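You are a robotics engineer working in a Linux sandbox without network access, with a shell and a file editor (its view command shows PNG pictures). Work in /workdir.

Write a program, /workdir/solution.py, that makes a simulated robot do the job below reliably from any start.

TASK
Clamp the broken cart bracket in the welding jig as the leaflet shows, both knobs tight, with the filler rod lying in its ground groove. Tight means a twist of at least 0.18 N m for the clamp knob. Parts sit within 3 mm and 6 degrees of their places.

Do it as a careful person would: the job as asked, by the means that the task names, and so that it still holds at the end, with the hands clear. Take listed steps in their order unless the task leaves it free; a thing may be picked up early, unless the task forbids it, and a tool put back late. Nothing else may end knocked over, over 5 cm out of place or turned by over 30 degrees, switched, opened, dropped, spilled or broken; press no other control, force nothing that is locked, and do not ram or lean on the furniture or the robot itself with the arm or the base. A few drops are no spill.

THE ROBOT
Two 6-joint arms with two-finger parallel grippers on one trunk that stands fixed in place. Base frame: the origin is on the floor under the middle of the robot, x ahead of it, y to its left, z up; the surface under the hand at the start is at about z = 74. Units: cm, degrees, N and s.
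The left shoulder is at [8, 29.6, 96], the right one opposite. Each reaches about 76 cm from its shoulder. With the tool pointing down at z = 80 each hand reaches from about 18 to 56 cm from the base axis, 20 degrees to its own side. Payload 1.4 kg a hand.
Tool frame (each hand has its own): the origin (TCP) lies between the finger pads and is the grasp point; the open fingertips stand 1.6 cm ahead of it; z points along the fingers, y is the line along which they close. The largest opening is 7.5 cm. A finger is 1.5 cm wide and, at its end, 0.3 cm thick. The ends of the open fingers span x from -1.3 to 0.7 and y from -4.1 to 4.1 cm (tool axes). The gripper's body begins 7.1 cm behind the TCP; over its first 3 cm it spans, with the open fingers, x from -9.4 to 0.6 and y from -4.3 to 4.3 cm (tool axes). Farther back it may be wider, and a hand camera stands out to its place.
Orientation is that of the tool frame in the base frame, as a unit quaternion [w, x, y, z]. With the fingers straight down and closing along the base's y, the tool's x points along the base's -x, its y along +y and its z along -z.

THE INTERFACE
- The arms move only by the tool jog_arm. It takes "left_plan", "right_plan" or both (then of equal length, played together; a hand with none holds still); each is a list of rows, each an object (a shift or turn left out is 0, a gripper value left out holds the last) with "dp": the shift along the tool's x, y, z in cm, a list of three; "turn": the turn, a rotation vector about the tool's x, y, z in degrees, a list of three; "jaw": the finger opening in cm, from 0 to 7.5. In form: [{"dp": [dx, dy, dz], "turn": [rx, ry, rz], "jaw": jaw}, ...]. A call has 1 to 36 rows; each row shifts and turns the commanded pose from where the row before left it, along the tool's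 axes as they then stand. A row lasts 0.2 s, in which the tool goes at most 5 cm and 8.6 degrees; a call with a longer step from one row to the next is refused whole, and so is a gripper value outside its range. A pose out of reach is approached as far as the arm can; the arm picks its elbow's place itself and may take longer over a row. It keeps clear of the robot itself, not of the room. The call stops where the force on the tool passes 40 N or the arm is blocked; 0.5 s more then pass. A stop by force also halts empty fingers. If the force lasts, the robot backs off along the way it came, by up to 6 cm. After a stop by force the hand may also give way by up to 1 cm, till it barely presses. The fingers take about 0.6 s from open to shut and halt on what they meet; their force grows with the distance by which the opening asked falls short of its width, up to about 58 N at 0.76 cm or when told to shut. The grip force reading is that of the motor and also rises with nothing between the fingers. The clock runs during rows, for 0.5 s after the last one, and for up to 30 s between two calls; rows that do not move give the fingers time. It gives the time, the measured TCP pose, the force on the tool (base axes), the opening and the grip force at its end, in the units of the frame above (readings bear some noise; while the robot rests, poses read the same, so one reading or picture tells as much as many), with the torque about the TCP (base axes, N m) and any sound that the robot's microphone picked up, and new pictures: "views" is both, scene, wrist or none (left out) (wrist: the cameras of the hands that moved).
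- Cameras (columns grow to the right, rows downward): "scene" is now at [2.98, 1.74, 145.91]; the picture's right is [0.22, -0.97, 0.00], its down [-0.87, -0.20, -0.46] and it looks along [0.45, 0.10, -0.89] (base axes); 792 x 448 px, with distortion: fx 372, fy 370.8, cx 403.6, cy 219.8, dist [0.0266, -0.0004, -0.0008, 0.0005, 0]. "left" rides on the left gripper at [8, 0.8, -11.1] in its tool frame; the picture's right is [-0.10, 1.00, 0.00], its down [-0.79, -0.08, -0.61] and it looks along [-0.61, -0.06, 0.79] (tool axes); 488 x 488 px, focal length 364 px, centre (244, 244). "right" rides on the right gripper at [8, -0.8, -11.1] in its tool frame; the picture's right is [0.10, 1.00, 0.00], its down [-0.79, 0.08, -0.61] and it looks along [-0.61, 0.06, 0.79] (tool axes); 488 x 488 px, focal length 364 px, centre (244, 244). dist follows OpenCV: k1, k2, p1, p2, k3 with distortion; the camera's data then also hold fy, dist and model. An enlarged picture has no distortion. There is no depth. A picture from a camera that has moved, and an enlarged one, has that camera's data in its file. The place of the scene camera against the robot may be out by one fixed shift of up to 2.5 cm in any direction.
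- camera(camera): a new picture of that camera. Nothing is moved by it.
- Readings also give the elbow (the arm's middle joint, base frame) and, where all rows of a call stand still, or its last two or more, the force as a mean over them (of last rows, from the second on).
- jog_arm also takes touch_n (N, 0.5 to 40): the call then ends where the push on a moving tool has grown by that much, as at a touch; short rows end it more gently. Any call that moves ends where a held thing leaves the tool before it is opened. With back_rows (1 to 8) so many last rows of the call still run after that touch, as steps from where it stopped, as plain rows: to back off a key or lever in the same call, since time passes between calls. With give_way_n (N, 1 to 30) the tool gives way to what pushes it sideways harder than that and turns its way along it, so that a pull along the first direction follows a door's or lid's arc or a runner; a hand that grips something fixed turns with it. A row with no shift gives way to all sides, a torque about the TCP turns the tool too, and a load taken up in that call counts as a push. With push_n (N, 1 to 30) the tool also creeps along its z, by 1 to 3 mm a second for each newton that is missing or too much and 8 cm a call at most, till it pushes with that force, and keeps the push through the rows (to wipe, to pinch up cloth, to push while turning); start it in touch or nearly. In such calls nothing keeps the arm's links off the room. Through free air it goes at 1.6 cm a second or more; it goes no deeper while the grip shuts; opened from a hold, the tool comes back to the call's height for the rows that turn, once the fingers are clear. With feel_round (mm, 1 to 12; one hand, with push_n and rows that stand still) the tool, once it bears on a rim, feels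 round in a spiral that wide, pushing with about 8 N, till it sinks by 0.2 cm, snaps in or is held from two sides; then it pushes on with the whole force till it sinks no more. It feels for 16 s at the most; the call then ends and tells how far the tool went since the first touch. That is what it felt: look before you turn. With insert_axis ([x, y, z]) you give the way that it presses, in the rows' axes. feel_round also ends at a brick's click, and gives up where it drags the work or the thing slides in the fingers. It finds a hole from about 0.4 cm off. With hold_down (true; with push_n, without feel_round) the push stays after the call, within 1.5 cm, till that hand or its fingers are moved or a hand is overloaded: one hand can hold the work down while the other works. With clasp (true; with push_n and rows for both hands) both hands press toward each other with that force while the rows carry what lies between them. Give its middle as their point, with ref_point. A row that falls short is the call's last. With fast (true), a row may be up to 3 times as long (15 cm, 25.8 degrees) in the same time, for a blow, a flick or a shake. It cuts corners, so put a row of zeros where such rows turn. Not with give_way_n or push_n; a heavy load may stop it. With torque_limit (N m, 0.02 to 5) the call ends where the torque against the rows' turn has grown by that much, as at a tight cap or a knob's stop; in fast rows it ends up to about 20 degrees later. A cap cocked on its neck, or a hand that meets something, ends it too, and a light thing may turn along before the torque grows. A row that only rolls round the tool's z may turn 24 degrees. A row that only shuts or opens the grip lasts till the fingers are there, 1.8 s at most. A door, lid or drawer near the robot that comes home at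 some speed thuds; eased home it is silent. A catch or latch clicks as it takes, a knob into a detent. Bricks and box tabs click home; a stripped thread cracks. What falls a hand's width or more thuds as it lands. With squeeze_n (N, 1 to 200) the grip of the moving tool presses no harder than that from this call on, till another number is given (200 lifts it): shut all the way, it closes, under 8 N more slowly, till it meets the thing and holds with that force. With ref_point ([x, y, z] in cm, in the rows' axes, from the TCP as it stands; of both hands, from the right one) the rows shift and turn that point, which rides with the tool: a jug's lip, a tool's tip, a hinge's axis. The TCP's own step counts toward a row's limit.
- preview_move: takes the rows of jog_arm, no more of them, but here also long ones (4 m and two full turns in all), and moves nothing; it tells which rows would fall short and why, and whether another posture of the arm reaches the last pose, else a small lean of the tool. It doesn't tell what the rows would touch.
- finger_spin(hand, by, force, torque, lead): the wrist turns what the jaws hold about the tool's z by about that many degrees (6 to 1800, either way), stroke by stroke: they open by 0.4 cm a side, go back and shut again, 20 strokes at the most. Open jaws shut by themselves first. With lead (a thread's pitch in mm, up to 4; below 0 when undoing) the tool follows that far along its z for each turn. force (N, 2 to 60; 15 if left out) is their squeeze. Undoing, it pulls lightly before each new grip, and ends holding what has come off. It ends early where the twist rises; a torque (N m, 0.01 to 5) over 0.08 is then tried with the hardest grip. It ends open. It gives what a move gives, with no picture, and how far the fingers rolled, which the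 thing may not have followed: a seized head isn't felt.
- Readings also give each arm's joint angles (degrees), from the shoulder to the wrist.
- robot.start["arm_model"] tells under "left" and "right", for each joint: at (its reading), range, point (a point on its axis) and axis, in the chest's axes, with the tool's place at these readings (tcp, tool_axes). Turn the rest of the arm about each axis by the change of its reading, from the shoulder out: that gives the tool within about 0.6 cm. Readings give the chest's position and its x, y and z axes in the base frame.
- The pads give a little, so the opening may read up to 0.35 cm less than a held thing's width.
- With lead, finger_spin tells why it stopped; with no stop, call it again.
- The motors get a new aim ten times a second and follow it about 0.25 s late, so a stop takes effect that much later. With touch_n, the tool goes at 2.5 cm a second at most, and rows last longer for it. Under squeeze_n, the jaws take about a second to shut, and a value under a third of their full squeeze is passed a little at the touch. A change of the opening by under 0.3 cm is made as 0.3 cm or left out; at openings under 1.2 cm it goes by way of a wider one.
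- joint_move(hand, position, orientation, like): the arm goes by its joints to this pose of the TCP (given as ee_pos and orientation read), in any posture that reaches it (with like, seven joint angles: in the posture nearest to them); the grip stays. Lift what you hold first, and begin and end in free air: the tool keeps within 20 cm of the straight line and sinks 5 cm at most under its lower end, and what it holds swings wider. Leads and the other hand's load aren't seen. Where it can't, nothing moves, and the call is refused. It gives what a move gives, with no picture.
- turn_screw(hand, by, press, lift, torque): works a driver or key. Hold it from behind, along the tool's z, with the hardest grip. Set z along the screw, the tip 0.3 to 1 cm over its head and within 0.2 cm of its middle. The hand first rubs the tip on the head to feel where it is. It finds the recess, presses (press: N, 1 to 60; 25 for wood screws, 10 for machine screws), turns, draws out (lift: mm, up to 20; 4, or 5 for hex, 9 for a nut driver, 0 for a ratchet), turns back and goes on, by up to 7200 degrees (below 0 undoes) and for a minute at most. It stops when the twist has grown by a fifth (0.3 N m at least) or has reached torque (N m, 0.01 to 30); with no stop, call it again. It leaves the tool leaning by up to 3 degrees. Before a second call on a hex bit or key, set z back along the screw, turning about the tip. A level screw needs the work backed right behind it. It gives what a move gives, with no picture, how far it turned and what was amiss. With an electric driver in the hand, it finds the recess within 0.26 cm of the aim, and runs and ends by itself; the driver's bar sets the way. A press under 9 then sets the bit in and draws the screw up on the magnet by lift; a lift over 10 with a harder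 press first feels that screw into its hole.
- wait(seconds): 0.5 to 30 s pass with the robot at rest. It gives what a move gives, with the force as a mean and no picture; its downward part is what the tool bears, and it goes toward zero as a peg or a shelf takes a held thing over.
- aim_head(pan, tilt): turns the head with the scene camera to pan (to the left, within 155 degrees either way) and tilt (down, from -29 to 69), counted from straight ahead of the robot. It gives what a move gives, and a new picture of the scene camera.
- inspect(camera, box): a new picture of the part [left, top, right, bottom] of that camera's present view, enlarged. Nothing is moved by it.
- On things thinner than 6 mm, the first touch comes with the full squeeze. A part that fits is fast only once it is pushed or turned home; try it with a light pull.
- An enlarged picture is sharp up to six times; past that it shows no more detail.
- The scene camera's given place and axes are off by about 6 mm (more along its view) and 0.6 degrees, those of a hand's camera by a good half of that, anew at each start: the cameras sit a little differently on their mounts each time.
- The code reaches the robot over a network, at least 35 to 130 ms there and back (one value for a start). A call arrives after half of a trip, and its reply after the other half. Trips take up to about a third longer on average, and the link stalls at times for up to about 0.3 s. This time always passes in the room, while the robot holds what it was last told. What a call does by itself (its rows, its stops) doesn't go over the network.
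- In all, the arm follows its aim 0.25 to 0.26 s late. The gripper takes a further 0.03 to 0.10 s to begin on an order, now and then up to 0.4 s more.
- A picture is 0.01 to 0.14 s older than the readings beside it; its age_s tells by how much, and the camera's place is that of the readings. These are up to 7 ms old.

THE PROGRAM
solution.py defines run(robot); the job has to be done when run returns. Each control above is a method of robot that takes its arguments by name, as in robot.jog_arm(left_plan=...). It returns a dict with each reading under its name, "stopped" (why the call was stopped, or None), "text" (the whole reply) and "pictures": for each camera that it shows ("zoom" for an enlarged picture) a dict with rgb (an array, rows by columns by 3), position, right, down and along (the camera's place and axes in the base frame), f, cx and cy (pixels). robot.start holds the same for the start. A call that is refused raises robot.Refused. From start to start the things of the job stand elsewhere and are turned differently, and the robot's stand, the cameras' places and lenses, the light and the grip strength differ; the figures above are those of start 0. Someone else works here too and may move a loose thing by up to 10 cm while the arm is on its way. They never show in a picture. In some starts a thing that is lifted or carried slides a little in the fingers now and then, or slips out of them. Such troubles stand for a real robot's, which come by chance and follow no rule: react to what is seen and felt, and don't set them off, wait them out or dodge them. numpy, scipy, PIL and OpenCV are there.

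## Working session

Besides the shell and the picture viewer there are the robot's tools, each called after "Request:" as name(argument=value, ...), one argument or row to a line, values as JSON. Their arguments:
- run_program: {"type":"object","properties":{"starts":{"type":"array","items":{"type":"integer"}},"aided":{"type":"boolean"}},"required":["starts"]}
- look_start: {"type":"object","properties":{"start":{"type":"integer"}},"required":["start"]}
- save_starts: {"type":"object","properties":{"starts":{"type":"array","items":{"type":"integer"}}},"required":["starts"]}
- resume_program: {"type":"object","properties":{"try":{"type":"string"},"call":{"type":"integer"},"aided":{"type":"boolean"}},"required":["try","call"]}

Start 0 reads:
clock: 0.0
left_ee_pos: [31.25, 24.68, 102.33]
left_orientation: [0.009, 0.001, 1.0, -0.004]
left_wrist_force: [-0.5, 0.4, -0.2]
left_moment: [0.06, -0.04, 0.01]
left_width: 7.5
left_grasp_force: 0.1
left_joint angles: [10.0, 6.0, 0.0, 88.2, 84.7, 89.7, 10.0]
left_elbow: [10.7, 29.2, 122.3]
right_ee_pos: [28.93, -41.88, 97.77]
right_orientation: [0.0, 0.001, 1.0, -0.004]
right_wrist_force: [-0.4, 0.1, 0.1]
right_moment: [0.01, -0.01, -0.01]
right_width: 7.5
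right_grasp_force: 0.1
right_joint angles: [-23.3, 5.5, 0.0, 99.4, 74.9, 90.4, -23.2]
right_elbow: [10.09, -31.81, 122.33]
chest position: [-0.0, -0.01, 96.0]
chest axes: [[1.0, -0.0004, 0.0], [0.0004, 1.0, 0.0], [0.0, 0.0, 1.0]]
head pan, tilt: [12.9, 62.6]
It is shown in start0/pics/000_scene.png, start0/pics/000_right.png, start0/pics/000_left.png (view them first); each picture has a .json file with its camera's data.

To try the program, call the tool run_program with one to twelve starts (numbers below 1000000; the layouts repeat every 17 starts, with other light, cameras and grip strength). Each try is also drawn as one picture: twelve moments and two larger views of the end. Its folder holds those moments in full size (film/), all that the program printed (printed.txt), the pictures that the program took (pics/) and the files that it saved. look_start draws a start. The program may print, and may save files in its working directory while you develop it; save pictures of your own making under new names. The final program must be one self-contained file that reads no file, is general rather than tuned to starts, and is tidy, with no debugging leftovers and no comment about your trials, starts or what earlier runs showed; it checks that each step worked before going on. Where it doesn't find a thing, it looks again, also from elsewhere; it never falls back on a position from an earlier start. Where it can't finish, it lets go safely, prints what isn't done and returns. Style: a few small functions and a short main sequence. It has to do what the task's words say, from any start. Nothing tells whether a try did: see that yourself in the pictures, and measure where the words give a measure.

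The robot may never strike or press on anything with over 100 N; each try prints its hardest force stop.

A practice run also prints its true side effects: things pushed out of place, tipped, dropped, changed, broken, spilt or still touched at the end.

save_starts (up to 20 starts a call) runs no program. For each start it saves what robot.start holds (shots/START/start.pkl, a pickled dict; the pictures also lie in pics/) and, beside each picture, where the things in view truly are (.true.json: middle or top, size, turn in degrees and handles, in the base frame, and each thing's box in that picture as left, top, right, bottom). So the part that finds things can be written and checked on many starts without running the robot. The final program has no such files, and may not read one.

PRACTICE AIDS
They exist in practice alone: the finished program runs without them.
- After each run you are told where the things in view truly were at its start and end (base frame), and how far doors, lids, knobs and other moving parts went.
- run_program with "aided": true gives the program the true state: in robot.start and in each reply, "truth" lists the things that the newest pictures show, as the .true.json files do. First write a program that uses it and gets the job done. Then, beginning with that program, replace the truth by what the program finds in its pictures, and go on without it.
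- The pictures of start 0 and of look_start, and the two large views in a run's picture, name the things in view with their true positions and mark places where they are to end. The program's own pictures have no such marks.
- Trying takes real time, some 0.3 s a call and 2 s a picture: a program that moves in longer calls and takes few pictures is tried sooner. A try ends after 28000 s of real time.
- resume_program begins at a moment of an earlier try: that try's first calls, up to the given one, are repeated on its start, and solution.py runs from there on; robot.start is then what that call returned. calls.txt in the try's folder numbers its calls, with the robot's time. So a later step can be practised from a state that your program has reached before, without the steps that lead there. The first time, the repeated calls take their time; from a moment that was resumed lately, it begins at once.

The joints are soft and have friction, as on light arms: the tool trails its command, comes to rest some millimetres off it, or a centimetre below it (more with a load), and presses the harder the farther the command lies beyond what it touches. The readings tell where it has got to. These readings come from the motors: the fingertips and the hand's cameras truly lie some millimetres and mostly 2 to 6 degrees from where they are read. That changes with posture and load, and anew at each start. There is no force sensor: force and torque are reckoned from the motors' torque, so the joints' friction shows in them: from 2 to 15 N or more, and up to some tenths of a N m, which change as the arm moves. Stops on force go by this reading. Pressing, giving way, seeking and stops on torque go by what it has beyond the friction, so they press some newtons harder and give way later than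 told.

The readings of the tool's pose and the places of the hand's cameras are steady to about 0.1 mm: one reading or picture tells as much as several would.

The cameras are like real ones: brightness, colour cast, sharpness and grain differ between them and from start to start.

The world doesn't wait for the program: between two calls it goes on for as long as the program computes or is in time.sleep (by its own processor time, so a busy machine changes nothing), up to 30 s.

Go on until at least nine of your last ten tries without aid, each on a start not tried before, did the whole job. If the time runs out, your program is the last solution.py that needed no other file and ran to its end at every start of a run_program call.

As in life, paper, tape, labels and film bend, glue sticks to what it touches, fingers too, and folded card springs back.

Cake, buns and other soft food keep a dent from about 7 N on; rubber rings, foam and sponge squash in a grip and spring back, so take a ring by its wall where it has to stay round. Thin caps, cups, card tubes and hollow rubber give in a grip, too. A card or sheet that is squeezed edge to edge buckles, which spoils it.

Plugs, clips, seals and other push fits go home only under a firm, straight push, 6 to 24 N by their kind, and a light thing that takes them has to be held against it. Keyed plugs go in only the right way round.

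```bash
cd /workdir; ls -laR . | head -50; cat start0/pics/*.json; nproc; free -g; python3 -V
```

```text
.:
total 16
drwxr-xr-x  4 agent agent 4096 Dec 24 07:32 .
drwxr-xr-x 22 root  root  4096 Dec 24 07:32 ..
drwxr-xr-x  2 agent agent 4096 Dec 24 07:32 pics
drwxr-xr-x  3 agent agent 4096 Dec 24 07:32 start0

./pics:
total 8
drwxr-xr-x 2 agent agent 4096 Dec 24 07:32 .
drwxr-xr-x 4 agent agent 4096 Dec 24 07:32 ..

./start0:
total 12
drwxr-xr-x 3 agent agent 4096 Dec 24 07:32 .
drwxr-xr-x 4 agent agent 4096 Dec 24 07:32 ..
drwxr-xr-x 2 agent agent 4096 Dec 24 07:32 pics

./start0/pics:
total 1132
drwxr-xr-x 2 agent agent   4096 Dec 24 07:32 .
drwxr-xr-x 3 agent agent   4096 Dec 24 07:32 ..
-rw-r--r-- 1 agent agent    198 Jan  1  1970 000_left.json
-rw-r--r-- 1 agent agent 335165 Jan  1  1970 000_left.png
-rw-r--r-- 1 agent agent    197 Jan  1  1970 000_right.json
-rw-r--r-- 1 agent agent 344937 Jan  1  1970 000_right.png
-rw-r--r-- 1 agent agent    272 Jan  1  1970 000_scene.json
-rw-r--r-- 1 agent agent 454212 Jan  1  1970 000_scene.png
{"position": [22.92, 25.57, 113.23], "right": [0.0974, 0.9952, -0.0062], "down": [0.7759, -0.0721, 0.6266], "along": [0.6233, -0.0658, -0.7792], "f": 364.1, "cx": 244.0, "cy": 244.0, "age_s": 0.045}{"position": [20.95, -42.65, 108.79], "right": [-0.0985, 0.9951, -0.0083], "down": [0.7865, 0.083, 0.6121], "along": [0.6098, 0.0537, -0.7907], "f": 364.1, "cx": 244.0, "cy": 244.0, "age_s": 0.023}{"position": [2.98, 1.74, 145.91], "right": [0.2231, -0.9748, 0.0], "down": [-0.8657, -0.1981, -0.4597], "along": [0.4481, 0.1026, -0.8881], "f": 372.0, "cx": 403.6, "cy": 219.8, "fy": 370.8, "dist": [0.0266, -0.0004, -0.0008, 0.0005, 0], "model": "radial", "age_s": 0.05}2
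               total        used        free      shared  buff/cache   available
Mem:               3           0           3           0           0           3
Swap:              0           0           0
Python 3.13.15
```

View /workdir/start0/pics/000_scene.png

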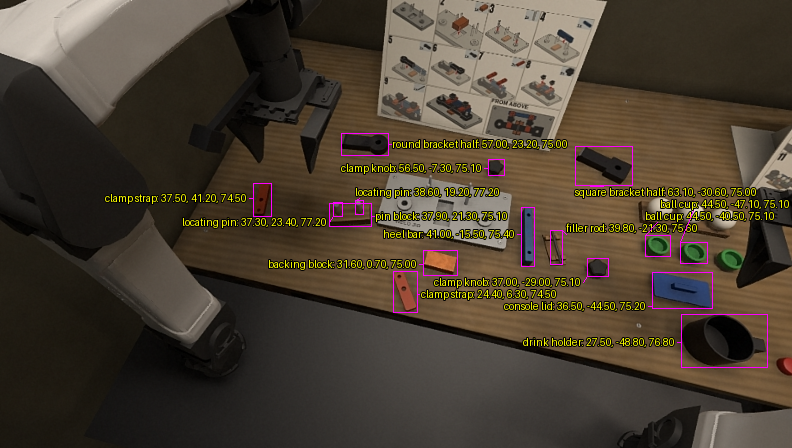

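View /workdir/start0/pics/000_right.png

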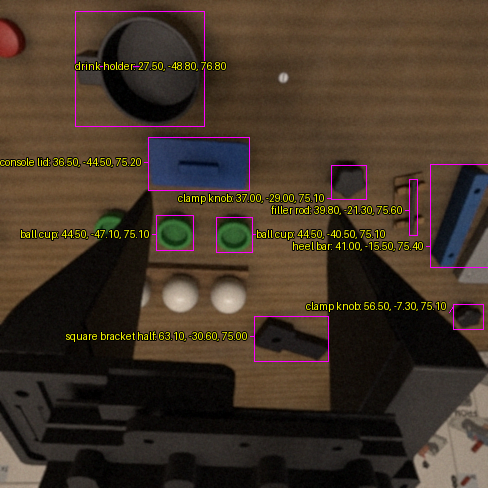

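View /workdir/start0/pics/000_left.png

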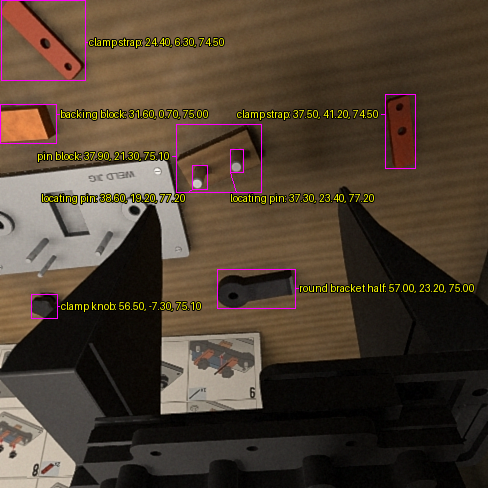

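Request:
save_starts(
  starts=[0,1,2,3,4,5,6,7,8,9,10,11,12,13,14,15,16],
)

```text
shots/0: start.pkl, pics/000_scene.true.json, pics/000_right.true.json, pics/000_left.true.json
shots/1: start.pkl, pics/000_scene.true.json, pics/000_right.true.json, pics/000_left.true.json
shots/2: start.pkl, pics/000_scene.true.json, pics/000_right.true.json, pics/000_left.true.json
shots/3: start.pkl, pics/000_scene.true.json, pics/000_right.true.json, pics/000_left.true.json
shots/4: start.pkl, pics/000_scene.true.json, pics/000_right.true.json, pics/000_left.true.json
shots/5: start.pkl, pics/000_scene.true.json, pics/000_right.true.json, pics/000_left.true.json
shots/6: start.pkl, pics/000_scene.true.json, pics/000_right.true.json, pics/000_left.true.json
shots/7: start.pkl, pics/000_scene.true.json, pics/000_right.true.json, pics/000_left.true.json
shots/8: start.pkl, pics/000_scene.true.json, pics/000_right.true.json, pics/000_left.true.json
shots/9: start.pkl, pics/000_scene.true.json, pics/000_right.true.json, pics/000_left.true.json
shots/10: start.pkl, pics/000_scene.true.json, pics/000_right.true.json, pics/000_left.true.json
shots/11: start.pkl, pics/000_scene.true.json, pics/000_right.true.json, pics/000_left.true.json
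shots/12: start.pkl, pics/000_scene.true.json, pics/000_right.true.json, pics/000_left.true.json
shots/13: start.pkl, pics/000_scene.true.json, pics/000_right.true.json, pics/000_left.true.json
shots/14: start.pkl, pics/000_scene.true.json, pics/000_right.true.json, pics/000_left.true.json
shots/15: start.pkl, pics/000_scene.true.json, pics/000_right.true.json, pics/000_left.true.json
shots/16: start.pkl, pics/000_scene.true.json, pics/000_right.true.json, pics/000_left.true.json
```

```bash
cd /workdir; cat > solution.py <<'E'
import numpy as np, cv2
def save(n,p): cv2.imwrite(n, cv2.cvtColor(p['rgb'],cv2.COLOR_RGB2BGR))
def run(robot):
    print({k:(v if k not in('pictures',) else list(v)) for k,v in robot.start.items()})
    r=robot.aim_head(pan=5,tilt=45)
    print(r['text'])
    print({k:v for k,v in r['pictures']['scene'].items() if k!='rgb'})
    r=robot.aim_head(pan=12.9,tilt=62.6)
    r=robot.inspect(camera='scene',box=[370,160,530,260])
    print(r['text'])
    print({k:v for k,v in r['pictures']['zoom'].items() if k!='rgb'}, r['pictures']['zoom']['rgb'].shape)
    r=robot.aim_head(pan=2,tilt=45)
    for b in ([250,80,520,280],[280,90,400,180],[380,90,500,180],[280,170,400,260],[380,170,500,260]):
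        r=robot.inspect(camera='scene',box=b)
E
```

```text
(no output)
```

Request:
run_program(
  starts=[0],
  aided=true,
)

```text
start 0: the program ran to its end; ended at 5 s after 9 calls; force stops 0; side effects: none; picture: runs/002_start0/film.png
truly, at the start (base frame, cm): backing block middle [31.6, 0.7, 75.0], turned 177.0 degrees; heel bar middle [41.0, -15.5, 75.4], turned -175.0 degrees; locating pin middle [37.3, 23.4, 77.2], turned -73.0 degrees; locating pin middle [38.6, 19.2, 77.2], turned -73.0 degrees; round bracket half middle [57.0, 23.2, 75.0], turned 96.0 degrees; square bracket half middle [63.1, -30.6, 75.0], turned -112.0 degrees; clamp strap middle [37.5, 41.2, 74.5], turned 102.0 degrees; clamp strap middle [24.4, 6.3, 74.5], turned -57.0 degrees; filler rod middle [39.8, -21.3, 75.6], turned -73.0 degrees; clamp knob middle [37.0, -29.0, 75.1], turned 79.0 degrees; clamp knob middle [56.5, -7.3, 75.1], turned -80.0 degrees; drink holder middle [27.5, -48.8, 76.8], turned -90.0 degrees; console lid middle [36.5, -44.5, 75.2], turned -90.0 degrees; ball cup middle [44.5, -40.5, 75.1], turned -90.0 degrees; ball cup middle [44.5, -47.1, 75.1], turned -90.0 degrees; pin block middle [37.9, 21.3, 75.1], turned -73.0 degrees
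truly, at the end (base frame, cm): backing block middle [31.6, 0.7, 75.0], turned 177.0 degrees; heel bar middle [41.0, -15.5, 75.4], turned -175.0 degrees; locating pin middle [37.3, 23.4, 77.2], turned -73.0 degrees; locating pin middle [38.6, 19.2, 77.2], turned -73.0 degrees; round bracket half middle [57.0, 23.2, 75.0], turned 96.0 degrees; square bracket half middle [63.1, -30.6, 75.0], turned -112.0 degrees; clamp strap middle [37.5, 41.2, 74.5], turned 102.0 degrees; clamp strap middle [24.4, 6.3, 74.5], turned -57.0 degrees; filler rod middle [39.8, -21.3, 75.6], turned -73.0 degrees; clamp knob middle [37.0, -29.0, 75.1], turned 79.0 degrees; clamp knob middle [56.5, -7.3, 75.1], turned -80.0 degrees; drink holder middle [27.5, -48.8, 76.8], turned -90.0 degrees; console lid middle [36.5, -44.5, 75.2], turned -90.0 degrees; ball cup middle [44.5, -40.5, 75.1], turned -90.0 degrees; ball cup middle [44.5, -47.1, 75.1], turned -90.0 degrees; pin block middle [37.9, 21.3, 75.1], turned -73.0 degrees
], [7.97, 29.65, 0.0], [10.7, 29.17, 26.25], [35.19, 24.84, 30.45], [39.22, 24.13, 23.13], [35.39, 24.79, 19.52]], 'axis': [[0.0, 0.0, -1.0], [0.1741, 0.9847, 0.0], [0.0, 0.0, 0.0], [0.1741, 0.9847, 0.0], [0.1741, 0.9847, 0.0], [0.9846, -0.1741, 0.0187], [-0.0176, 0.0079, 0.9998]], 'slides': [False, False, False, False, False, False, False], 'tcp': [31.22, 24.69, 6.35], 'tool_axes': [[-0.9998, 0.0013, -0.0176], [0.0015, 1.0, -0.0079], [0.0176, -0.0079, -0.9998]]}, 'right': {'at': [-23.25, 5.46, 0.0, 99.44, 74.89, 90.42, -23.22], 'range': [[-148.0, 173.0], [-88.0, 118.0], [0.0, 0.0], [2.0, 175.0], [-88.0, 88.0], [2.0, 178.0], [-118.0, 118.0]], 'point': [[6.0, -30.0, -4.09], [7.84, -30.79, 0.0], [7.84, -30.79, 0.0], [10.14, -31.78, 26.28], [33.32, -41.73, 25.78], [36.97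, -43.31, 18.4], [33.34, -41.78, 14.85]], 'axis': [[0.0, 0.0, 1.0], [0.3948, 0.9188, 0.0], [0.0, 0.0, 0.0], [0.3948, 0.9188, 0.0], [0.3948, 0.9188, 0.0], [-0.9188, 0.3948, -0.0038], [0.0005, -0.0083, -1.0]], 'slides': [False, False, False, False, False, False, False], 'tcp': [28.95, -41.88, 1.75], 'tool_axes': [[-1.0, 0.0006, -0.0005], [0.0006, 1.0, -0.0083], [0.0005, -0.0083, -1.0]]}}}
clock: 1.3
left_ee_pos: [31.25, 24.7, 102.32]
left_orientation: [0.009, 0.001, 1.0, -0.004]
left_wrist_force: [-0.6, 0.5, 0.0]
left_moment: [0.04, 0.0, 0.04]
left_width: 7.5
left_grasp_force: 0.0
left_joint angles: [10.0, 6.0, 0.0, 88.2, 84.7, 89.7, 9.9]
left_elbow: [10.7, 29.2, 122.3]
right_ee_pos: [28.95, -41.88, 97.77]
right_orientation: [0.0, 0.0, 1.0, -0.004]
right_wrist_force: [-1.1, -0.4, -0.7]
right_moment: [-0.01, -0.02, -0.03]
right_width: 7.5
right_grasp_force: 0.0
right_joint angles: [-23.3, 5.5, 0.0, 99.4, 74.9, 90.4, -23.2]
right_elbow: [10.09, -31.81, 122.33]
chest position: [-0.0, -0.01, 96.0]
chest axes: [[1.0, 0.0, 0.0], [0.0, 1.0, 0.0], [0.0, 0.0, 1.0]]
head pan, tilt: [4.9, 44.9]
{'position': array([  5.68,   0.89, 148.73]), 'right': array([ 0.0863, -0.9963,  0.    ]), 'down': array([-0.7036, -0.0609, -0.708 ]), 'along': array([ 0.7054,  0.0611, -0.7062]), 'f': 372.0, 'cx': 403.6, 'cy': 219.8, 'fy': 370.8, 'dist': array([ 0.0266, -0.0004, -0.0008,  0.0005,  0.    ]), 'model': 'radial', 'age_s': 0.042}
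4.46 times; it has an f, cx and cy of its own
{'position': array([  2.97,   1.73, 145.91]), 'right': array([ 0.2225, -0.9749,  0.    ]), 'down': array([-0.8661, -0.1977, -0.4592]), 'along': array([ 0.4476,  0.1022, -0.8884]), 'f': 1660.3, 'cx': 189.8, 'cy': 267.1, 'age_s': 0.038} (447, 792, 3)
```

```bash
cd /workdir; ls -R runs/002_start0; cat runs/002_start0/calls.txt; head -c 9000 runs/002_start0/printed.txt; echo; cat shots/0/pics/000_scene.true.json; ls -R shots/0
```

```text
runs/002_start0:
calls.txt
film
film.png
pics
printed.txt
solution.py

runs/002_start0/film:
00_0s.png
01_0s.png
02_1s.png
03_1s.png
04_1s.png
05_3s.png
06_3s.png
07_4s.png
08_4s.png
09_4s.png
10_5s.png
11_5s.png

runs/002_start0/pics:
000_left.json
000_left.png
000_right.json
000_right.png
000_scene.json
000_scene.png
001_scene.json
001_scene.png
002_scene.json
002_scene.png
003_zoom.json
003_zoom.png
004_scene.json
004_scene.png
005_zoom.json
005_zoom.png
006_zoom.json
006_zoom.png
007_zoom.json
007_zoom.png
008_zoom.json
008_zoom.png
009_zoom.json
009_zoom.png
1 1.3 s aim_head
2 2.6 s aim_head
3 2.7 s inspect
4 4.0 s aim_head
5 4.1 s inspect
6 4.2 s inspect
7 4.4 s inspect
8 4.5 s inspect
9 4.6 s inspect
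{'stopped': None, 'text': 'clock: 0.0\nleft_ee_pos: [31.25, 24.68, 102.33]\nleft_orientation: [0.009, 0.001, 1.0, -0.004]\nleft_wrist_force: [-0.5, 0.4, -0.2]\nleft_moment: [0.06, -0.04, 0.01]\nleft_width: 7.5\nleft_grasp_force: 0.1\nleft_joint angles: [10.0, 6.0, 0.0, 88.2, 84.7, 89.7, 10.0]\nleft_elbow: [10.7, 29.2, 122.3]\nright_ee_pos: [28.93, -41.88, 97.77]\nright_orientation: [0.0, 0.001, 1.0, -0.004]\nright_wrist_force: [-0.4, 0.1, 0.1]\nright_moment: [0.01, -0.01, -0.01]\nright_width: 7.5\nright_grasp_force: 0.1\nright_joint angles: [-23.3, 5.5, 0.0, 99.4, 74.9, 90.4, -23.2]\nright_elbow: [10.09, -31.81, 122.33]\nchest position: [-0.0, -0.01, 96.0]\nchest axes: [[1.0, -0.0004, 0.0], [0.0004, 1.0, 0.0], [0.0, 0.0, 1.0]]\nhead pan, tilt: [12.9, 62.6]', 'clock': 0.0, 'left_ee_pos': [31.25, 24.68, 102.33], 'left_orientation': [0.009, 0.001, 1.0, -0.004], 'left_wrist_force': [-0.5, 0.4, -0.2], 'left_moment': [0.06, -0.04, 0.01], 'left_width': 7.5, 'left_grasp_force': 0.1, 'left_joint angles': [10.0, 6.0, 0.0, 88.2, 84.7, 89.7, 10.0], 'left_elbow': [10.7, 29.2, 122.3], 'right_ee_pos': [28.93, -41.88, 97.77], 'right_orientation': [0.0, 0.001, 1.0, -0.004], 'right_wrist_force': [-0.4, 0.1, 0.1], 'right_moment': [0.01, -0.01, -0.01], 'right_width': 7.5, 'right_grasp_force': 0.1, 'right_joint angles': [-23.3, 5.5, 0.0, 99.4, 74.9, 90.4, -23.2], 'right_elbow': [10.09, -31.81, 122.33], 'chest position': [-0.0, -0.01, 96.0], 'chest axes': [[1.0, -0.0004, 0.0], [0.0004, 1.0, 0.0], [0.0, 0.0, 1.0]], 'head pan, tilt': [12.9, 62.6], 'truth': [{'name': 'backing block', 'centre': [31.6, 0.7, 75.0], 'size': [3.2, 6.0, 2.0], 'yaw': 177.0, 'tilt': 0, 'foot_top_z': [74.0, 76.0]}, {'name': 'heel bar', 'centre': [41.0, -15.5, 75.4], 'size': [12.0, 1.6, 2.8], 'yaw': -175.0, 'tilt': 0, 'foot_top_z':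 [74.0, 76.8]}, {'name': 'locating pin', 'centre': [37.3, 23.4, 77.2], 'size': [1.2, 1.2, 5.4], 'yaw': -73.0, 'tilt': 0, 'foot_top_z': [74.5, 79.9]}, {'name': 'locating pin', 'centre': [38.6, 19.2, 77.2], 'size': [1.2, 1.2, 5.4], 'yaw': -73.0, 'tilt': 0, 'foot_top_z': [74.5, 79.9]}, {'name': 'round bracket half', 'centre': [57.0, 23.2, 75.0], 'size': [10.8, 4.6, 2.0], 'yaw': 96.0, 'tilt': 0, 'foot_top_z': [74.0, 76.0]}, {'name': 'square bracket half', 'centre': [63.1, -30.6, 75.0], 'size': [10.9, 4.8, 2.0], 'yaw': -112.0, 'tilt': 0, 'foot_top_z': [74.0, 76.0]}, {'name': 'clamp strap', 'centre': [37.5, 41.2, 74.5], 'size': [2.2, 7.7, 1.0], 'yaw': 102.0, 'tilt': 0, 'foot_top_z': [74.0, 75.0]}, {'name': 'clamp strap', 'centre': [24.4, 6.3, 74.5], 'size': [2.2, 7.7, 1.0], 'yaw': -57.0, 'tilt': 0, 'foot_top_z': [74.0, 75.0]}, {'name': 'filler rod', 'centre': [39.8, -21.3, 75.6], 'size': [0.5, 7.0, 0.5], 'yaw': -73.0, 'tilt': 0, 'foot_top_z': [75.4, 75.9]}, {'name': 'clamp knob', 'centre': [37.0, -29.0, 75.1], 'size': [3.4, 3.5, 2.3], 'yaw': 79.0, 'tilt': 0, 'foot_top_z': [74.0, 76.3]}, {'name': 'clamp knob', 'centre': [56.5, -7.3, 75.1], 'size': [3.4, 3.5, 2.3], 'yaw': -80.0, 'tilt': 0, 'foot_top_z': [74.0, 76.3]}, {'name': 'drink holder', 'centre': [27.5, -48.8, 76.8], 'size': [9.1, 7.6, 5.6], 'yaw': -90.0, 'tilt': 0, 'foot_top_z': [74.0, 79.6]}, {'name': 'console lid', 'centre': [36.5, -44.5, 75.2], 'size': [9.8, 5.0, 2.4], 'yaw': -90.0, 'tilt': 0, 'foot_top_z': [74.0, 76.4]}, {'name': 'ball cup', 'centre': [44.5, -40.5, 75.1], 'size': [4.0, 4.0, 2.2], 'yaw': -90.0, 'tilt': 0, 'foot_top_z': [74.0, 76.2]}, {'name': 'ball cup', 'centre': [44.5, -47.1, 75.1], 'size': [4.0, 4.0, 2.2], 'yaw': -90.0, 'tilt': 0, 'foot_top_z': [74.0, 76.2]}, {'name': 'pin block', 'centre': [37.9, 21.3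, 75.1], 'size': [8.4, 4.0, 2.3], 'yaw': -73.0, 'tilt': 0, 'foot_top_z': [74.0, 76.3]}], 'pictures': ['scene', 'right', 'left'], 'arm_model': {'left': {'at': [10.03, 6.02, 0.0, 88.16, 84.74, 89.73, 9.95], 'range': [[-148.0, 173.0], [-88.0, 118.0], [0.0, 0.0], [2.0, 175.0], [-88.0, 88.0], [2.0, 178.0], [-118.0, 118.0]], 'point': [[6.0, 30.0, -4.09], [7.97, 29.65, 0.0], [7.97, 29.65, 0.0], [10.7, 29.17, 26.25], [35.19, 24.84, 30.45], [39.22, 24.13, 23.13], [35.39, 24.79, 19.52]], 'axis': [[0.0, 0.0, -1.0], [0.1741, 0.9847, 0.0], [0.0, 0.0, 0.0], [0.1741, 0.9847, 0.0], [0.1741, 0.9847, 0.0], [0.9846, -0.1741, 0.0187], [-0.0176, 0.0079, 0.9998]], 'slides': [False, False, False, False, False, False, False], 'tcp': [31.22, 24.69, 6.35], 'tool_axes': [[-0.9998, 0.0013, -0.0176], [0.0015, 1.0, -0.0079], [0.0176, -0.0079, -0.9998]]}, 'right': {'at': [-23.25, 5.46, 0.0, 99.44, 74.89, 90.42, -23.22], 'range': [[-148.0, 173.0], [-88.0, 118.0], [0.0, 0.0], [2.0, 175.0], [-88.0, 88.0], [2.0, 178.0], [-118.0, 118.0]], 'point': [[6.0, -30.0, -4.09], [7.84, -30.79, 0.0], [7.84, -30.79, 0.0], [10.14, -31.78, 26.28], [33.32, -41.73, 25.78], [36.97, -43.31, 18.4], [33.34, -41.78, 14.85]], 'axis': [[0.0, 0.0, 1.0], [0.3948, 0.9188, 0.0], [0.0, 0.0, 0.0], [0.3948, 0.9188, 0.0], [0.3948, 0.9188, 0.0], [-0.9188, 0.3948, -0.0038], [0.0005, -0.0083, -1.0]], 'slides': [False, False, False, False, False, False, False], 'tcp': [28.95, -41.88, 1.75], 'tool_axes': [[-1.0, 0.0006, -0.0005], [0.0006, 1.0, -0.0083], [0.0005, -0.0083, -1.0]]}}}
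clock: 1.3
left_ee_pos: [31.25, 24.7, 102.32]
left_orientation: [0.009, 0.001, 1.0, -0.004]
left_wrist_force: [-0.6, 0.5, 0.0]
left_moment: [0.04, 0.0, 0.04]
left_width: 7.5
left_grasp_force: 0.0
left_joint angles: [10.0, 6.0, 0.0, 88.2, 84.7, 89.7, 9.9]
left_elbow: [10.7, 29.2, 122.3]
right_ee_pos: [28.95, -41.88, 97.77]
right_orientation: [0.0, 0.0, 1.0, -0.004]
right_wrist_force: [-1.1, -0.4, -0.7]
right_moment: [-0.01, -0.02, -0.03]
right_width: 7.5
right_grasp_force: 0.0
right_joint angles: [-23.3, 5.5, 0.0, 99.4, 74.9, 90.4, -23.2]
right_elbow: [10.09, -31.81, 122.33]
chest position: [-0.0, -0.01, 96.0]
chest axes: [[1.0, 0.0, 0.0], [0.0, 1.0, 0.0], [0.0, 0.0, 1.0]]
head pan, tilt: [4.9, 44.9]
{'position': array([  5.68,   0.89, 148.73]), 'right': array([ 0.0863, -0.9963,  0.    ]), 'down': array([-0.7036, -0.0609, -0.708 ]), 'along': array([ 0.7054,  0.0611, -0.7062]), 'f': 372.0, 'cx': 403.6, 'cy': 219.8, 'fy': 370.8, 'dist': array([ 0.0266, -0.0004, -0.0008,  0.0005,  0.    ]), 'model': 'radial', 'age_s': 0.042}
4.46 times; it has an f, cx and cy of its own
{'position': array([  2.97,   1.73, 145.91]), 'right': array([ 0.2225, -0.9749,  0.    ]), 'down': array([-0.8661, -0.1977, -0.4592]), 'along': array([ 0.4476,  0.1022, -0.8884]), 'f': 1660.3, 'cx': 189.8, 'cy': 267.1, 'age_s': 0.038} (447, 792, 3)

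{"time_s": 0.0, "things": [{"name": "backing block", "centre": [31.6, 0.7, 75.0], "size": [3.2, 6.0, 2.0], "yaw": 177.0, "tilt": 0, "foot_top_z": [74.0, 76.0], "box": [423, 250, 457, 275]}, {"name": "heel bar", "centre": [41.0, -15.5, 75.4], "size": [12.0, 1.6, 2.8], "yaw": -175.0, "tilt": 0, "foot_top_z": [74.0, 76.8], "box": [521, 207, 534, 266]}, {"name": "locating pin", "centre": [37.3, 23.4, 77.2], "size": [1.2, 1.2, 5.4], "yaw": -73.0, "tilt": 0, "foot_top_z": [74.5, 79.9], "box": [333, 202, 342, 216]}, {"name": "locating pin", "centre": [38.6, 19.2, 77.2], "size": [1.2, 1.2, 5.4], "yaw": -73.0, "tilt": 0, "foot_top_z": [74.5, 79.9], "box": [355, 200, 363, 214]}, {"name": "round bracket half", "centre": [57.0, 23.2, 75.0], "size": [10.8, 4.6, 2.0], "yaw": 96.0, "tilt": 0, "foot_top_z": [74.0, 76.0], "box": [341, 133, 388, 155]}, {"name": "square bracket half", "centre": [63.1, -30.6, 75.0], "size": [10.9, 4.8, 2.0], "yaw": -112.0, "tilt": 0, "foot_top_z": [74.0, 76.0], "box": [575, 146, 632, 185]}, {"name": "clamp strap", "centre": [37.5, 41.2, 74.5], "size": [2.2, 7.7, 1.0], "yaw": 102.0, "tilt": 0, "foot_top_z": [74.0, 75.0], "box": [253, 183, 271, 216]}, {"name": "clamp strap", "centre": [24.4, 6.3, 74.5], "size": [2.2, 7.7, 1.0], "yaw": -57.0, "tilt": 0, "foot_top_z": [74.0, 75.0], "box": [393, 271, 417, 312]}, {"name": "filler rod", "centre": [39.8, -21.3, 75.6], "size": [0.5, 7.0, 0.5], "yaw": -73.0, "tilt": 0, "foot_top_z": [75.4, 75.9], "box": [550, 230, 562, 264]}, {"name": "clamp knob", "centre": [37.0, -29.0, 75.1], "size": [3.4, 3.5, 2.3], "yaw": 79.0, "tilt": 0, "foot_top_z": [74.0, 76.3], "box": [587, 258, 608, 276]}, {"name": "clamp knob", "centre": [56.5, -7.3, 75.1], "size": [3.4, 3.5, 2.3], "yaw": -80.0, "tilt": 0, "foot_top_z": [74.0, 76.3], "box":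 [488, 159, 504, 175]}, {"name": "drink holder", "centre": [27.5, -48.8, 76.8], "size": [9.1, 7.6, 5.6], "yaw": -90.0, "tilt": 0, "foot_top_z": [74.0, 79.6], "box": [681, 314, 767, 367]}, {"name": "console lid", "centre": [36.5, -44.5, 75.2], "size": [9.8, 5.0, 2.4], "yaw": -90.0, "tilt": 0, "foot_top_z": [74.0, 76.4], "box": [652, 272, 712, 308]}, {"name": "ball cup", "centre": [44.5, -40.5, 75.1], "size": [4.0, 4.0, 2.2], "yaw": -90.0, "tilt": 0, "foot_top_z": [74.0, 76.2], "box": [645, 235, 670, 256]}, {"name": "ball cup", "centre": [44.5, -47.1, 75.1], "size": [4.0, 4.0, 2.2], "yaw": -90.0, "tilt": 0, "foot_top_z": [74.0, 76.2], "box": [680, 242, 707, 263]}, {"name": "pin block", "centre": [37.9, 21.3, 75.1], "size": [8.4, 4.0, 2.3], "yaw": -73.0, "tilt": 0, "foot_top_z": [74.0, 76.3], "box": [329, 203, 371, 226]}]}shots/0:
pics
start.pkl

shots/0/pics:
000_left.json
000_left.png
000_left.true.json
000_right.json
000_right.png
000_right.true.json
000_scene.json
000_scene.png
000_scene.true.json
```

View /workdir/runs/002_start0/pics/005_zoom.png

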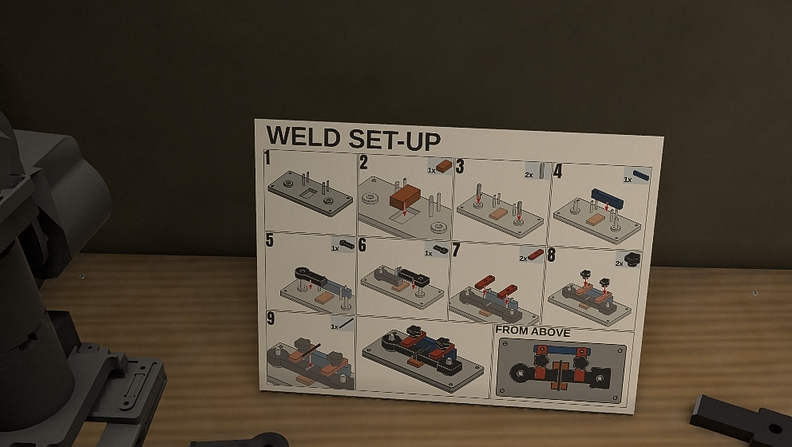

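View /workdir/runs/002_start0/pics/003_zoom.png

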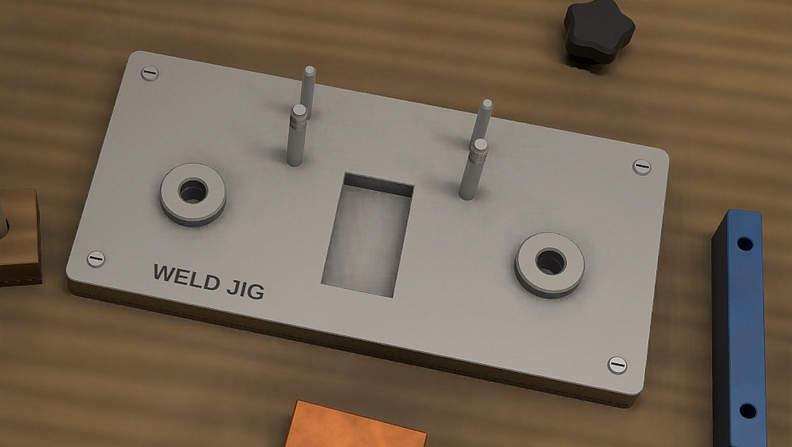

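View /workdir/runs/002_start0/pics/004_scene.png

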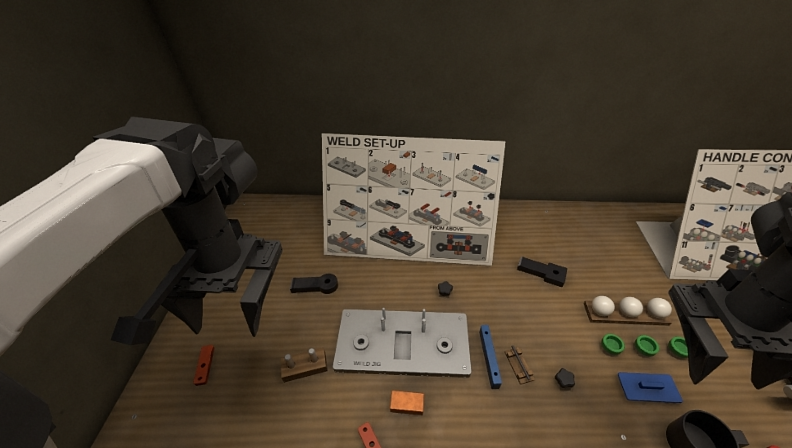

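View /workdir/runs/002_start0/film.png

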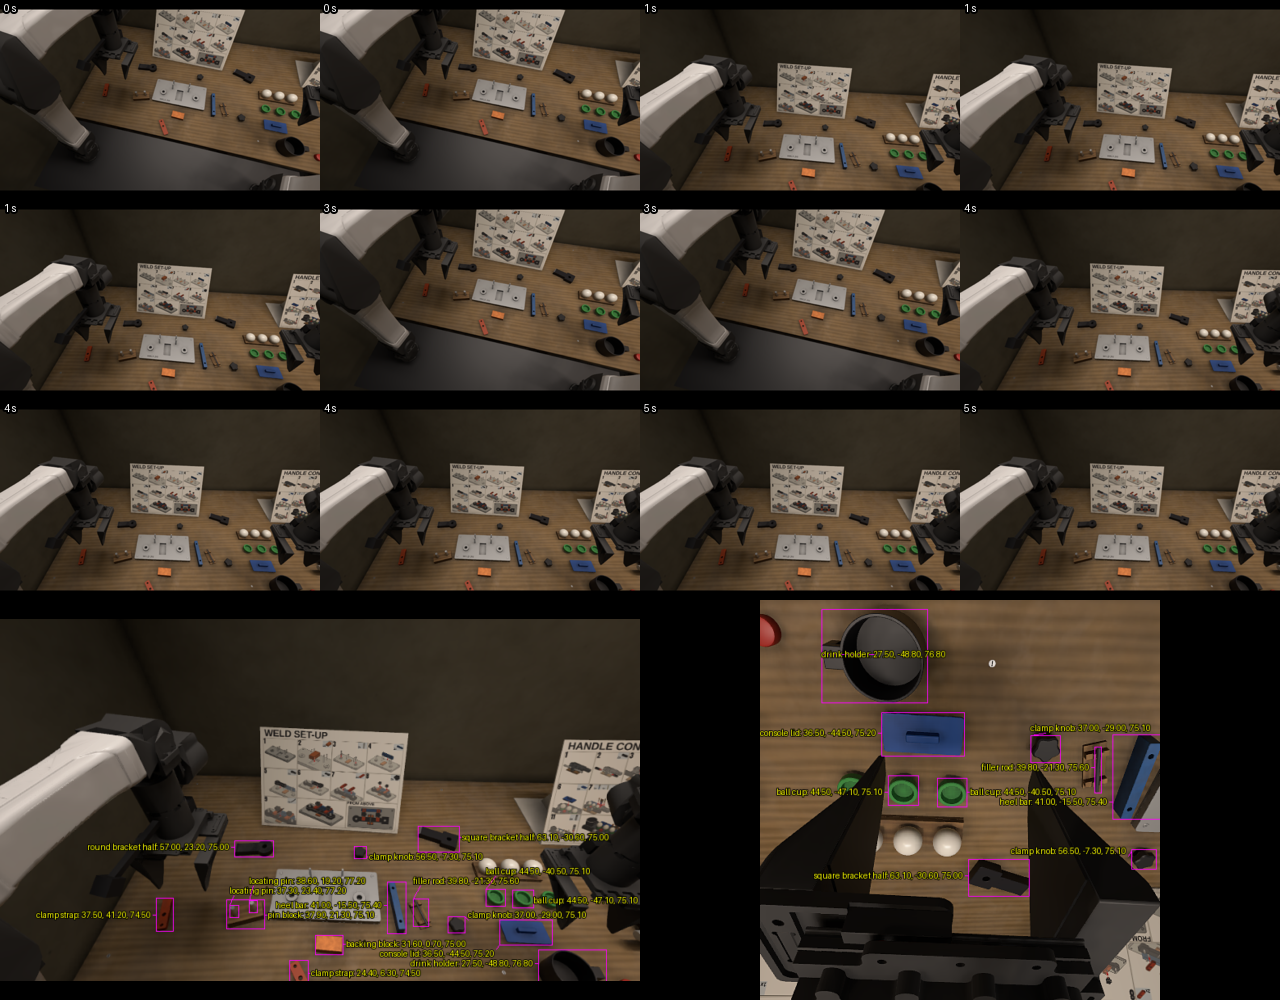

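```bash
cd /workdir; cat > solution.py <<'E'
import numpy as np, cv2
def proj(p,X):
    d=np.array(X)-p['position']; z=d@p['along']
    return p['cx']+p['f']*(d@p['right'])/z, p['cy']+p['f']*(d@p['down'])/z
def run(robot):
    r=robot.aim_head(pan=2,tilt=45)
    for b in ([320,140,420,200],[410,145,510,205],[320,180,420,240],[405,185,505,245],[320,210,420,270],[400,210,500,270]):
        r=robot.inspect(camera='scene',box=b)
    r=robot.aim_head(pan=0,tilt=58)
    p=r['pictures']['scene']
    for t in r['truth']:
        if t['name'] in ('ball cup','console lid','drink holder','locating pin'): continue
        u,v=proj(p,t['centre'])
        try:
            r2=robot.inspect(camera='scene',box=[int(u-60),int(v-34),int(u+60),int(v+34)])
            print(t['name'],r2['text'],r2['pictures']['zoom']['rgb'].shape)
        except Exception as e: print(t['name'],e)
E
cat > mont.py <<'E'
import sys,cv2,numpy as np
def mont(files,out,cols=2,scale=1.0,label=True):
    ims=[cv2.imread(f) if isinstance(f,str) else f for f in files]
    ims=[cv2.resize(i,None,fx=scale,fy=scale,interpolation=cv2.INTER_AREA) if scale!=1 else i for i in ims]
    h=max(i.shape[0] for i in ims); w=max(i.shape[1] for i in ims)
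    rows=(len(ims)+cols-1)//cols
    M=np.zeros((rows*h,cols*w,3),np.uint8)
    for k,i in enumerate(ims):
        i=i.copy()
        if label and isinstance(files[k],str): cv2.putText(i,'/'.join(files[k].split('/')[-3:]),(3,12),0,0.4,(0,255,255),1)
        M[k//cols*h:k//cols*h+i.shape[0],k%cols*w:k%cols*w+i.shape[1]]=i
    cv2.imwrite(out,M)
if __name__=='__main__':
    mont(sys.argv[4:],sys.argv[1],int(sys.argv[2]),float(sys.argv[3]))
E
mkdir -p v; python3 mont.py v/a.png 2 1 shots/{1,2,3,4,5,6}/pics/000_scene.png;python3 mont.py v/b.png 2 1 shots/{7,8,9,10,11,12}/pics/000_scene.png;python3 mont.py v/c.png 2 1 shots/{13,14,15,16}/pics/000_scene.png
```

```text
(no output)
```

Request:
run_program(
  starts=[0],
  aided=true,
)

```text
start 0: the program ran to its end; ended at 4 s after 18 calls; force stops 0; side effects: none; picture: runs/003_start0/film.png
truly, at the start (base frame, cm): backing block middle [31.6, 0.7, 75.0], turned 177.0 degrees; heel bar middle [41.0, -15.5, 75.4], turned -175.0 degrees; locating pin middle [37.3, 23.4, 77.2], turned -73.0 degrees; locating pin middle [38.6, 19.2, 77.2], turned -73.0 degrees; round bracket half middle [57.0, 23.2, 75.0], turned 96.0 degrees; square bracket half middle [63.1, -30.6, 75.0], turned -112.0 degrees; clamp strap middle [37.5, 41.2, 74.5], turned 102.0 degrees; clamp strap middle [24.4, 6.3, 74.5], turned -57.0 degrees; filler rod middle [39.8, -21.3, 75.6], turned -73.0 degrees; clamp knob middle [37.0, -29.0, 75.1], turned 79.0 degrees; clamp knob middle [56.5, -7.3, 75.1], turned -80.0 degrees; drink holder middle [27.5, -48.8, 76.8], turned -90.0 degrees; console lid middle [36.5, -44.5, 75.2], turned -90.0 degrees; ball cup middle [44.5, -40.5, 75.1], turned -90.0 degrees; ball cup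 middle [44.5, -47.1, 75.1], turned -90.0 degrees; pin block middle [37.9, 21.3, 75.1], turned -73.0 degrees
truly, at the end (base frame, cm): backing block middle [31.6, 0.7, 75.0], turned 177.0 degrees; heel bar middle [41.0, -15.5, 75.4], turned -175.0 degrees; locating pin middle [37.3, 23.4, 77.2], turned -73.0 degrees; locating pin middle [38.6, 19.2, 77.2], turned -73.0 degrees; round bracket half middle [57.0, 23.2, 75.0], turned 96.0 degrees; square bracket half middle [63.1, -30.6, 75.0], turned -112.0 degrees; clamp strap middle [37.5, 41.2, 74.5], turned 102.0 degrees; clamp strap middle [24.4, 6.3, 74.5], turned -57.0 degrees; filler rod middle [39.8, -21.3, 75.6], turned -73.0 degrees; clamp knob middle [37.0, -29.0, 75.1], turned 79.0 degrees; clamp knob middle [56.5, -7.3, 75.1], turned -80.0 degrees; drink holder middle [27.5, -48.8, 76.8], turned -90.0 degrees; console lid middle [36.5, -44.5, 75.2], turned -90.0 degrees; ball cup middle [44.5, -40.5, 75.1], turned -90.0 degrees; ball cup middle [44.5, -47.1, 75.1], turned -90.0 degrees; pin block middle [37.9, 21.3, 75.1], turned -73.0 degrees
backing block 6.56 times; it has an f, cx and cy of its own (447, 792, 3)
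heel bar 6.56 times; it has an f, cx and cy of its own (447, 792, 3)
round bracket half 6.56 times; it has an f, cx and cy of its own (447, 792, 3)
square bracket half 6.56 times; it has an f, cx and cy of its own (447, 792, 3)
clamp strap 6.58 times; it has an f, cx and cy of its own (447, 792, 3)
clamp strap 6.59 times; it has an f, cx and cy of its own (447, 792, 3)
filler rod 6.56 times; it has an f, cx and cy of its own (447, 792, 3)
clamp knob 6.57 times; it has an f, cx and cy of its own (447, 792, 3)
clamp knob 6.56 times; it has an f, cx and cy of its own (447, 792, 3)
pin block 6.56 times; it has an f, cx and cy of its own (447, 792, 3)
```

View /workdir/v/a.png

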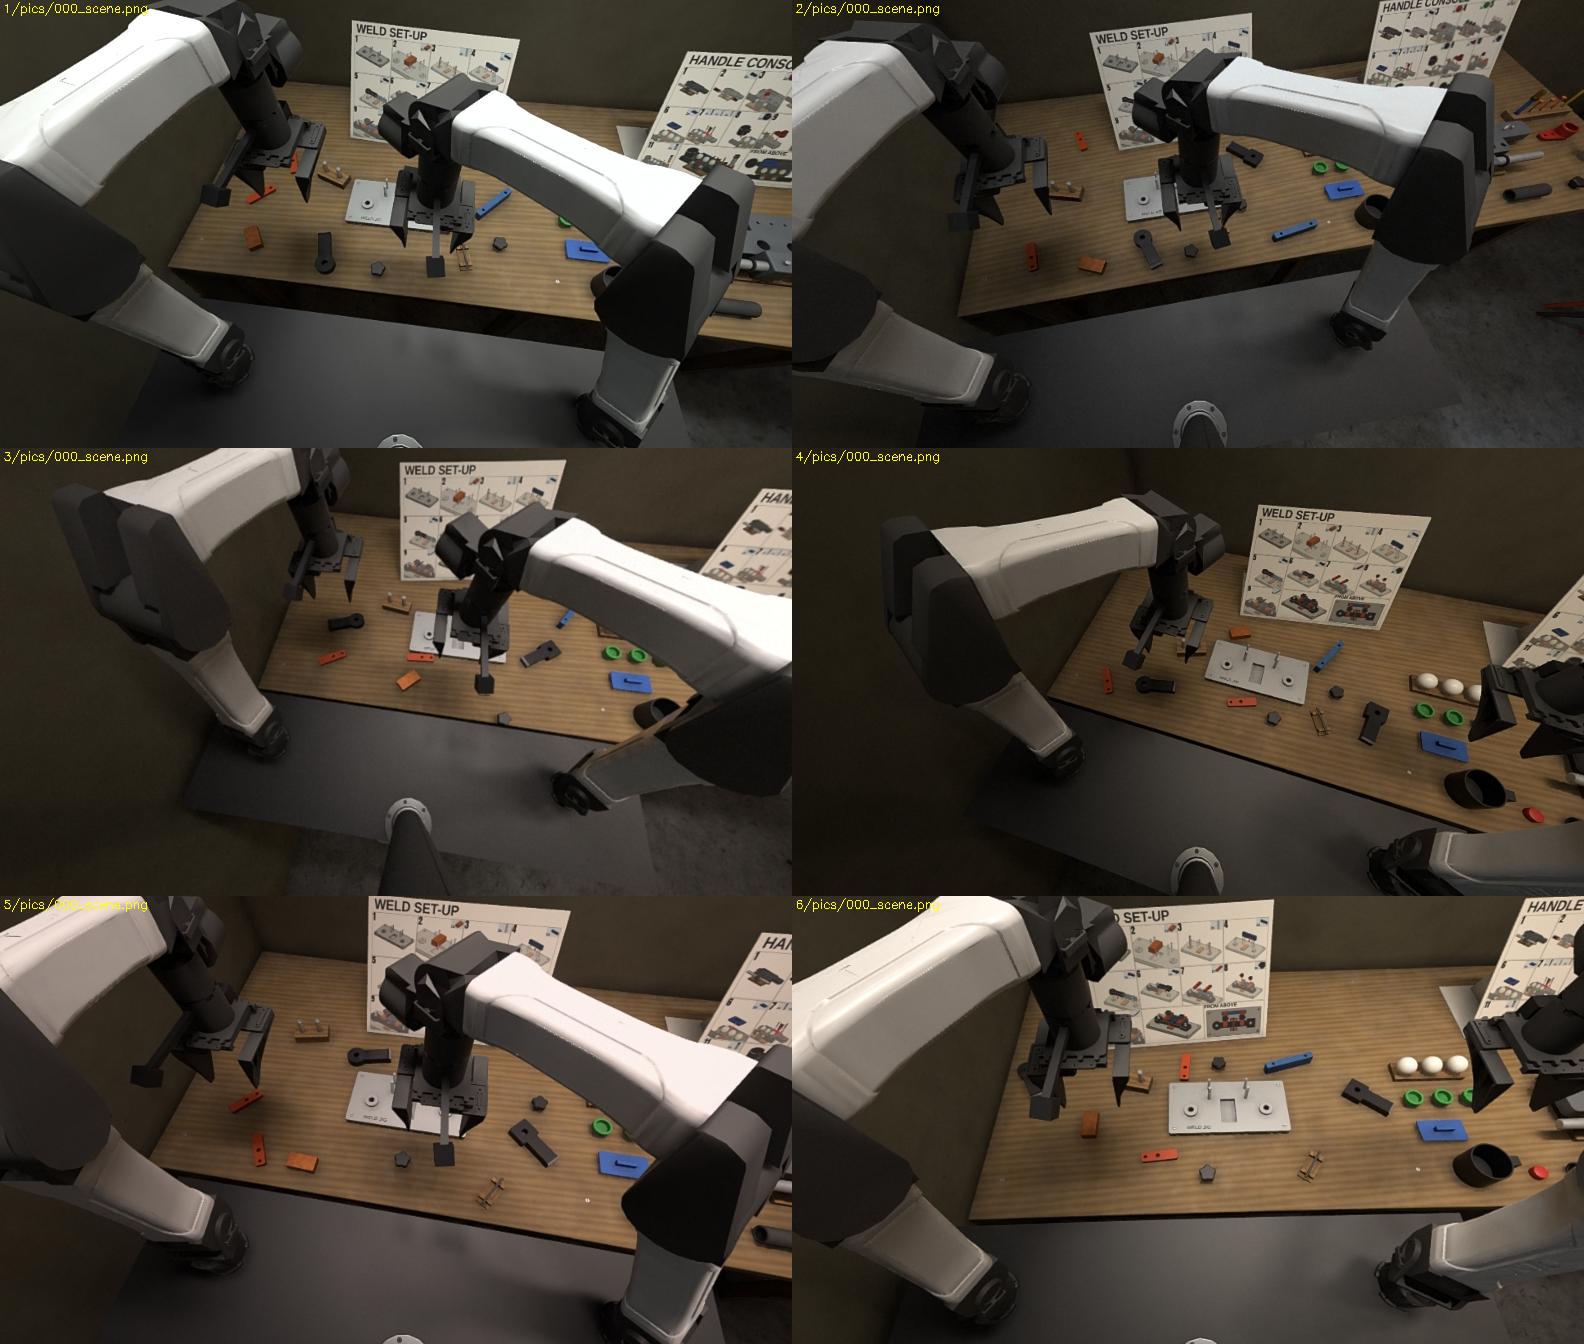

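```bash
cd /workdir; R=runs/003_start0/pics; ls $R | grep png; python3 mont.py v/a.png 2 1 $R/00[2-7]_zoom.png; python3 mont.py v/b.png 2 1 $R/009_zoom.png $R/01[0-4]_zoom.png; python3 mont.py v/d.png 2 1 $R/01[5-8]_zoom.png
```

```text
000_left.png
000_right.png
000_scene.png
001_scene.png
002_zoom.png
003_zoom.png
004_zoom.png
005_zoom.png
006_zoom.png
007_zoom.png
008_scene.png
009_zoom.png
010_zoom.png
011_zoom.png
012_zoom.png
013_zoom.png
014_zoom.png
015_zoom.png
016_zoom.png
017_zoom.png
018_zoom.png
```

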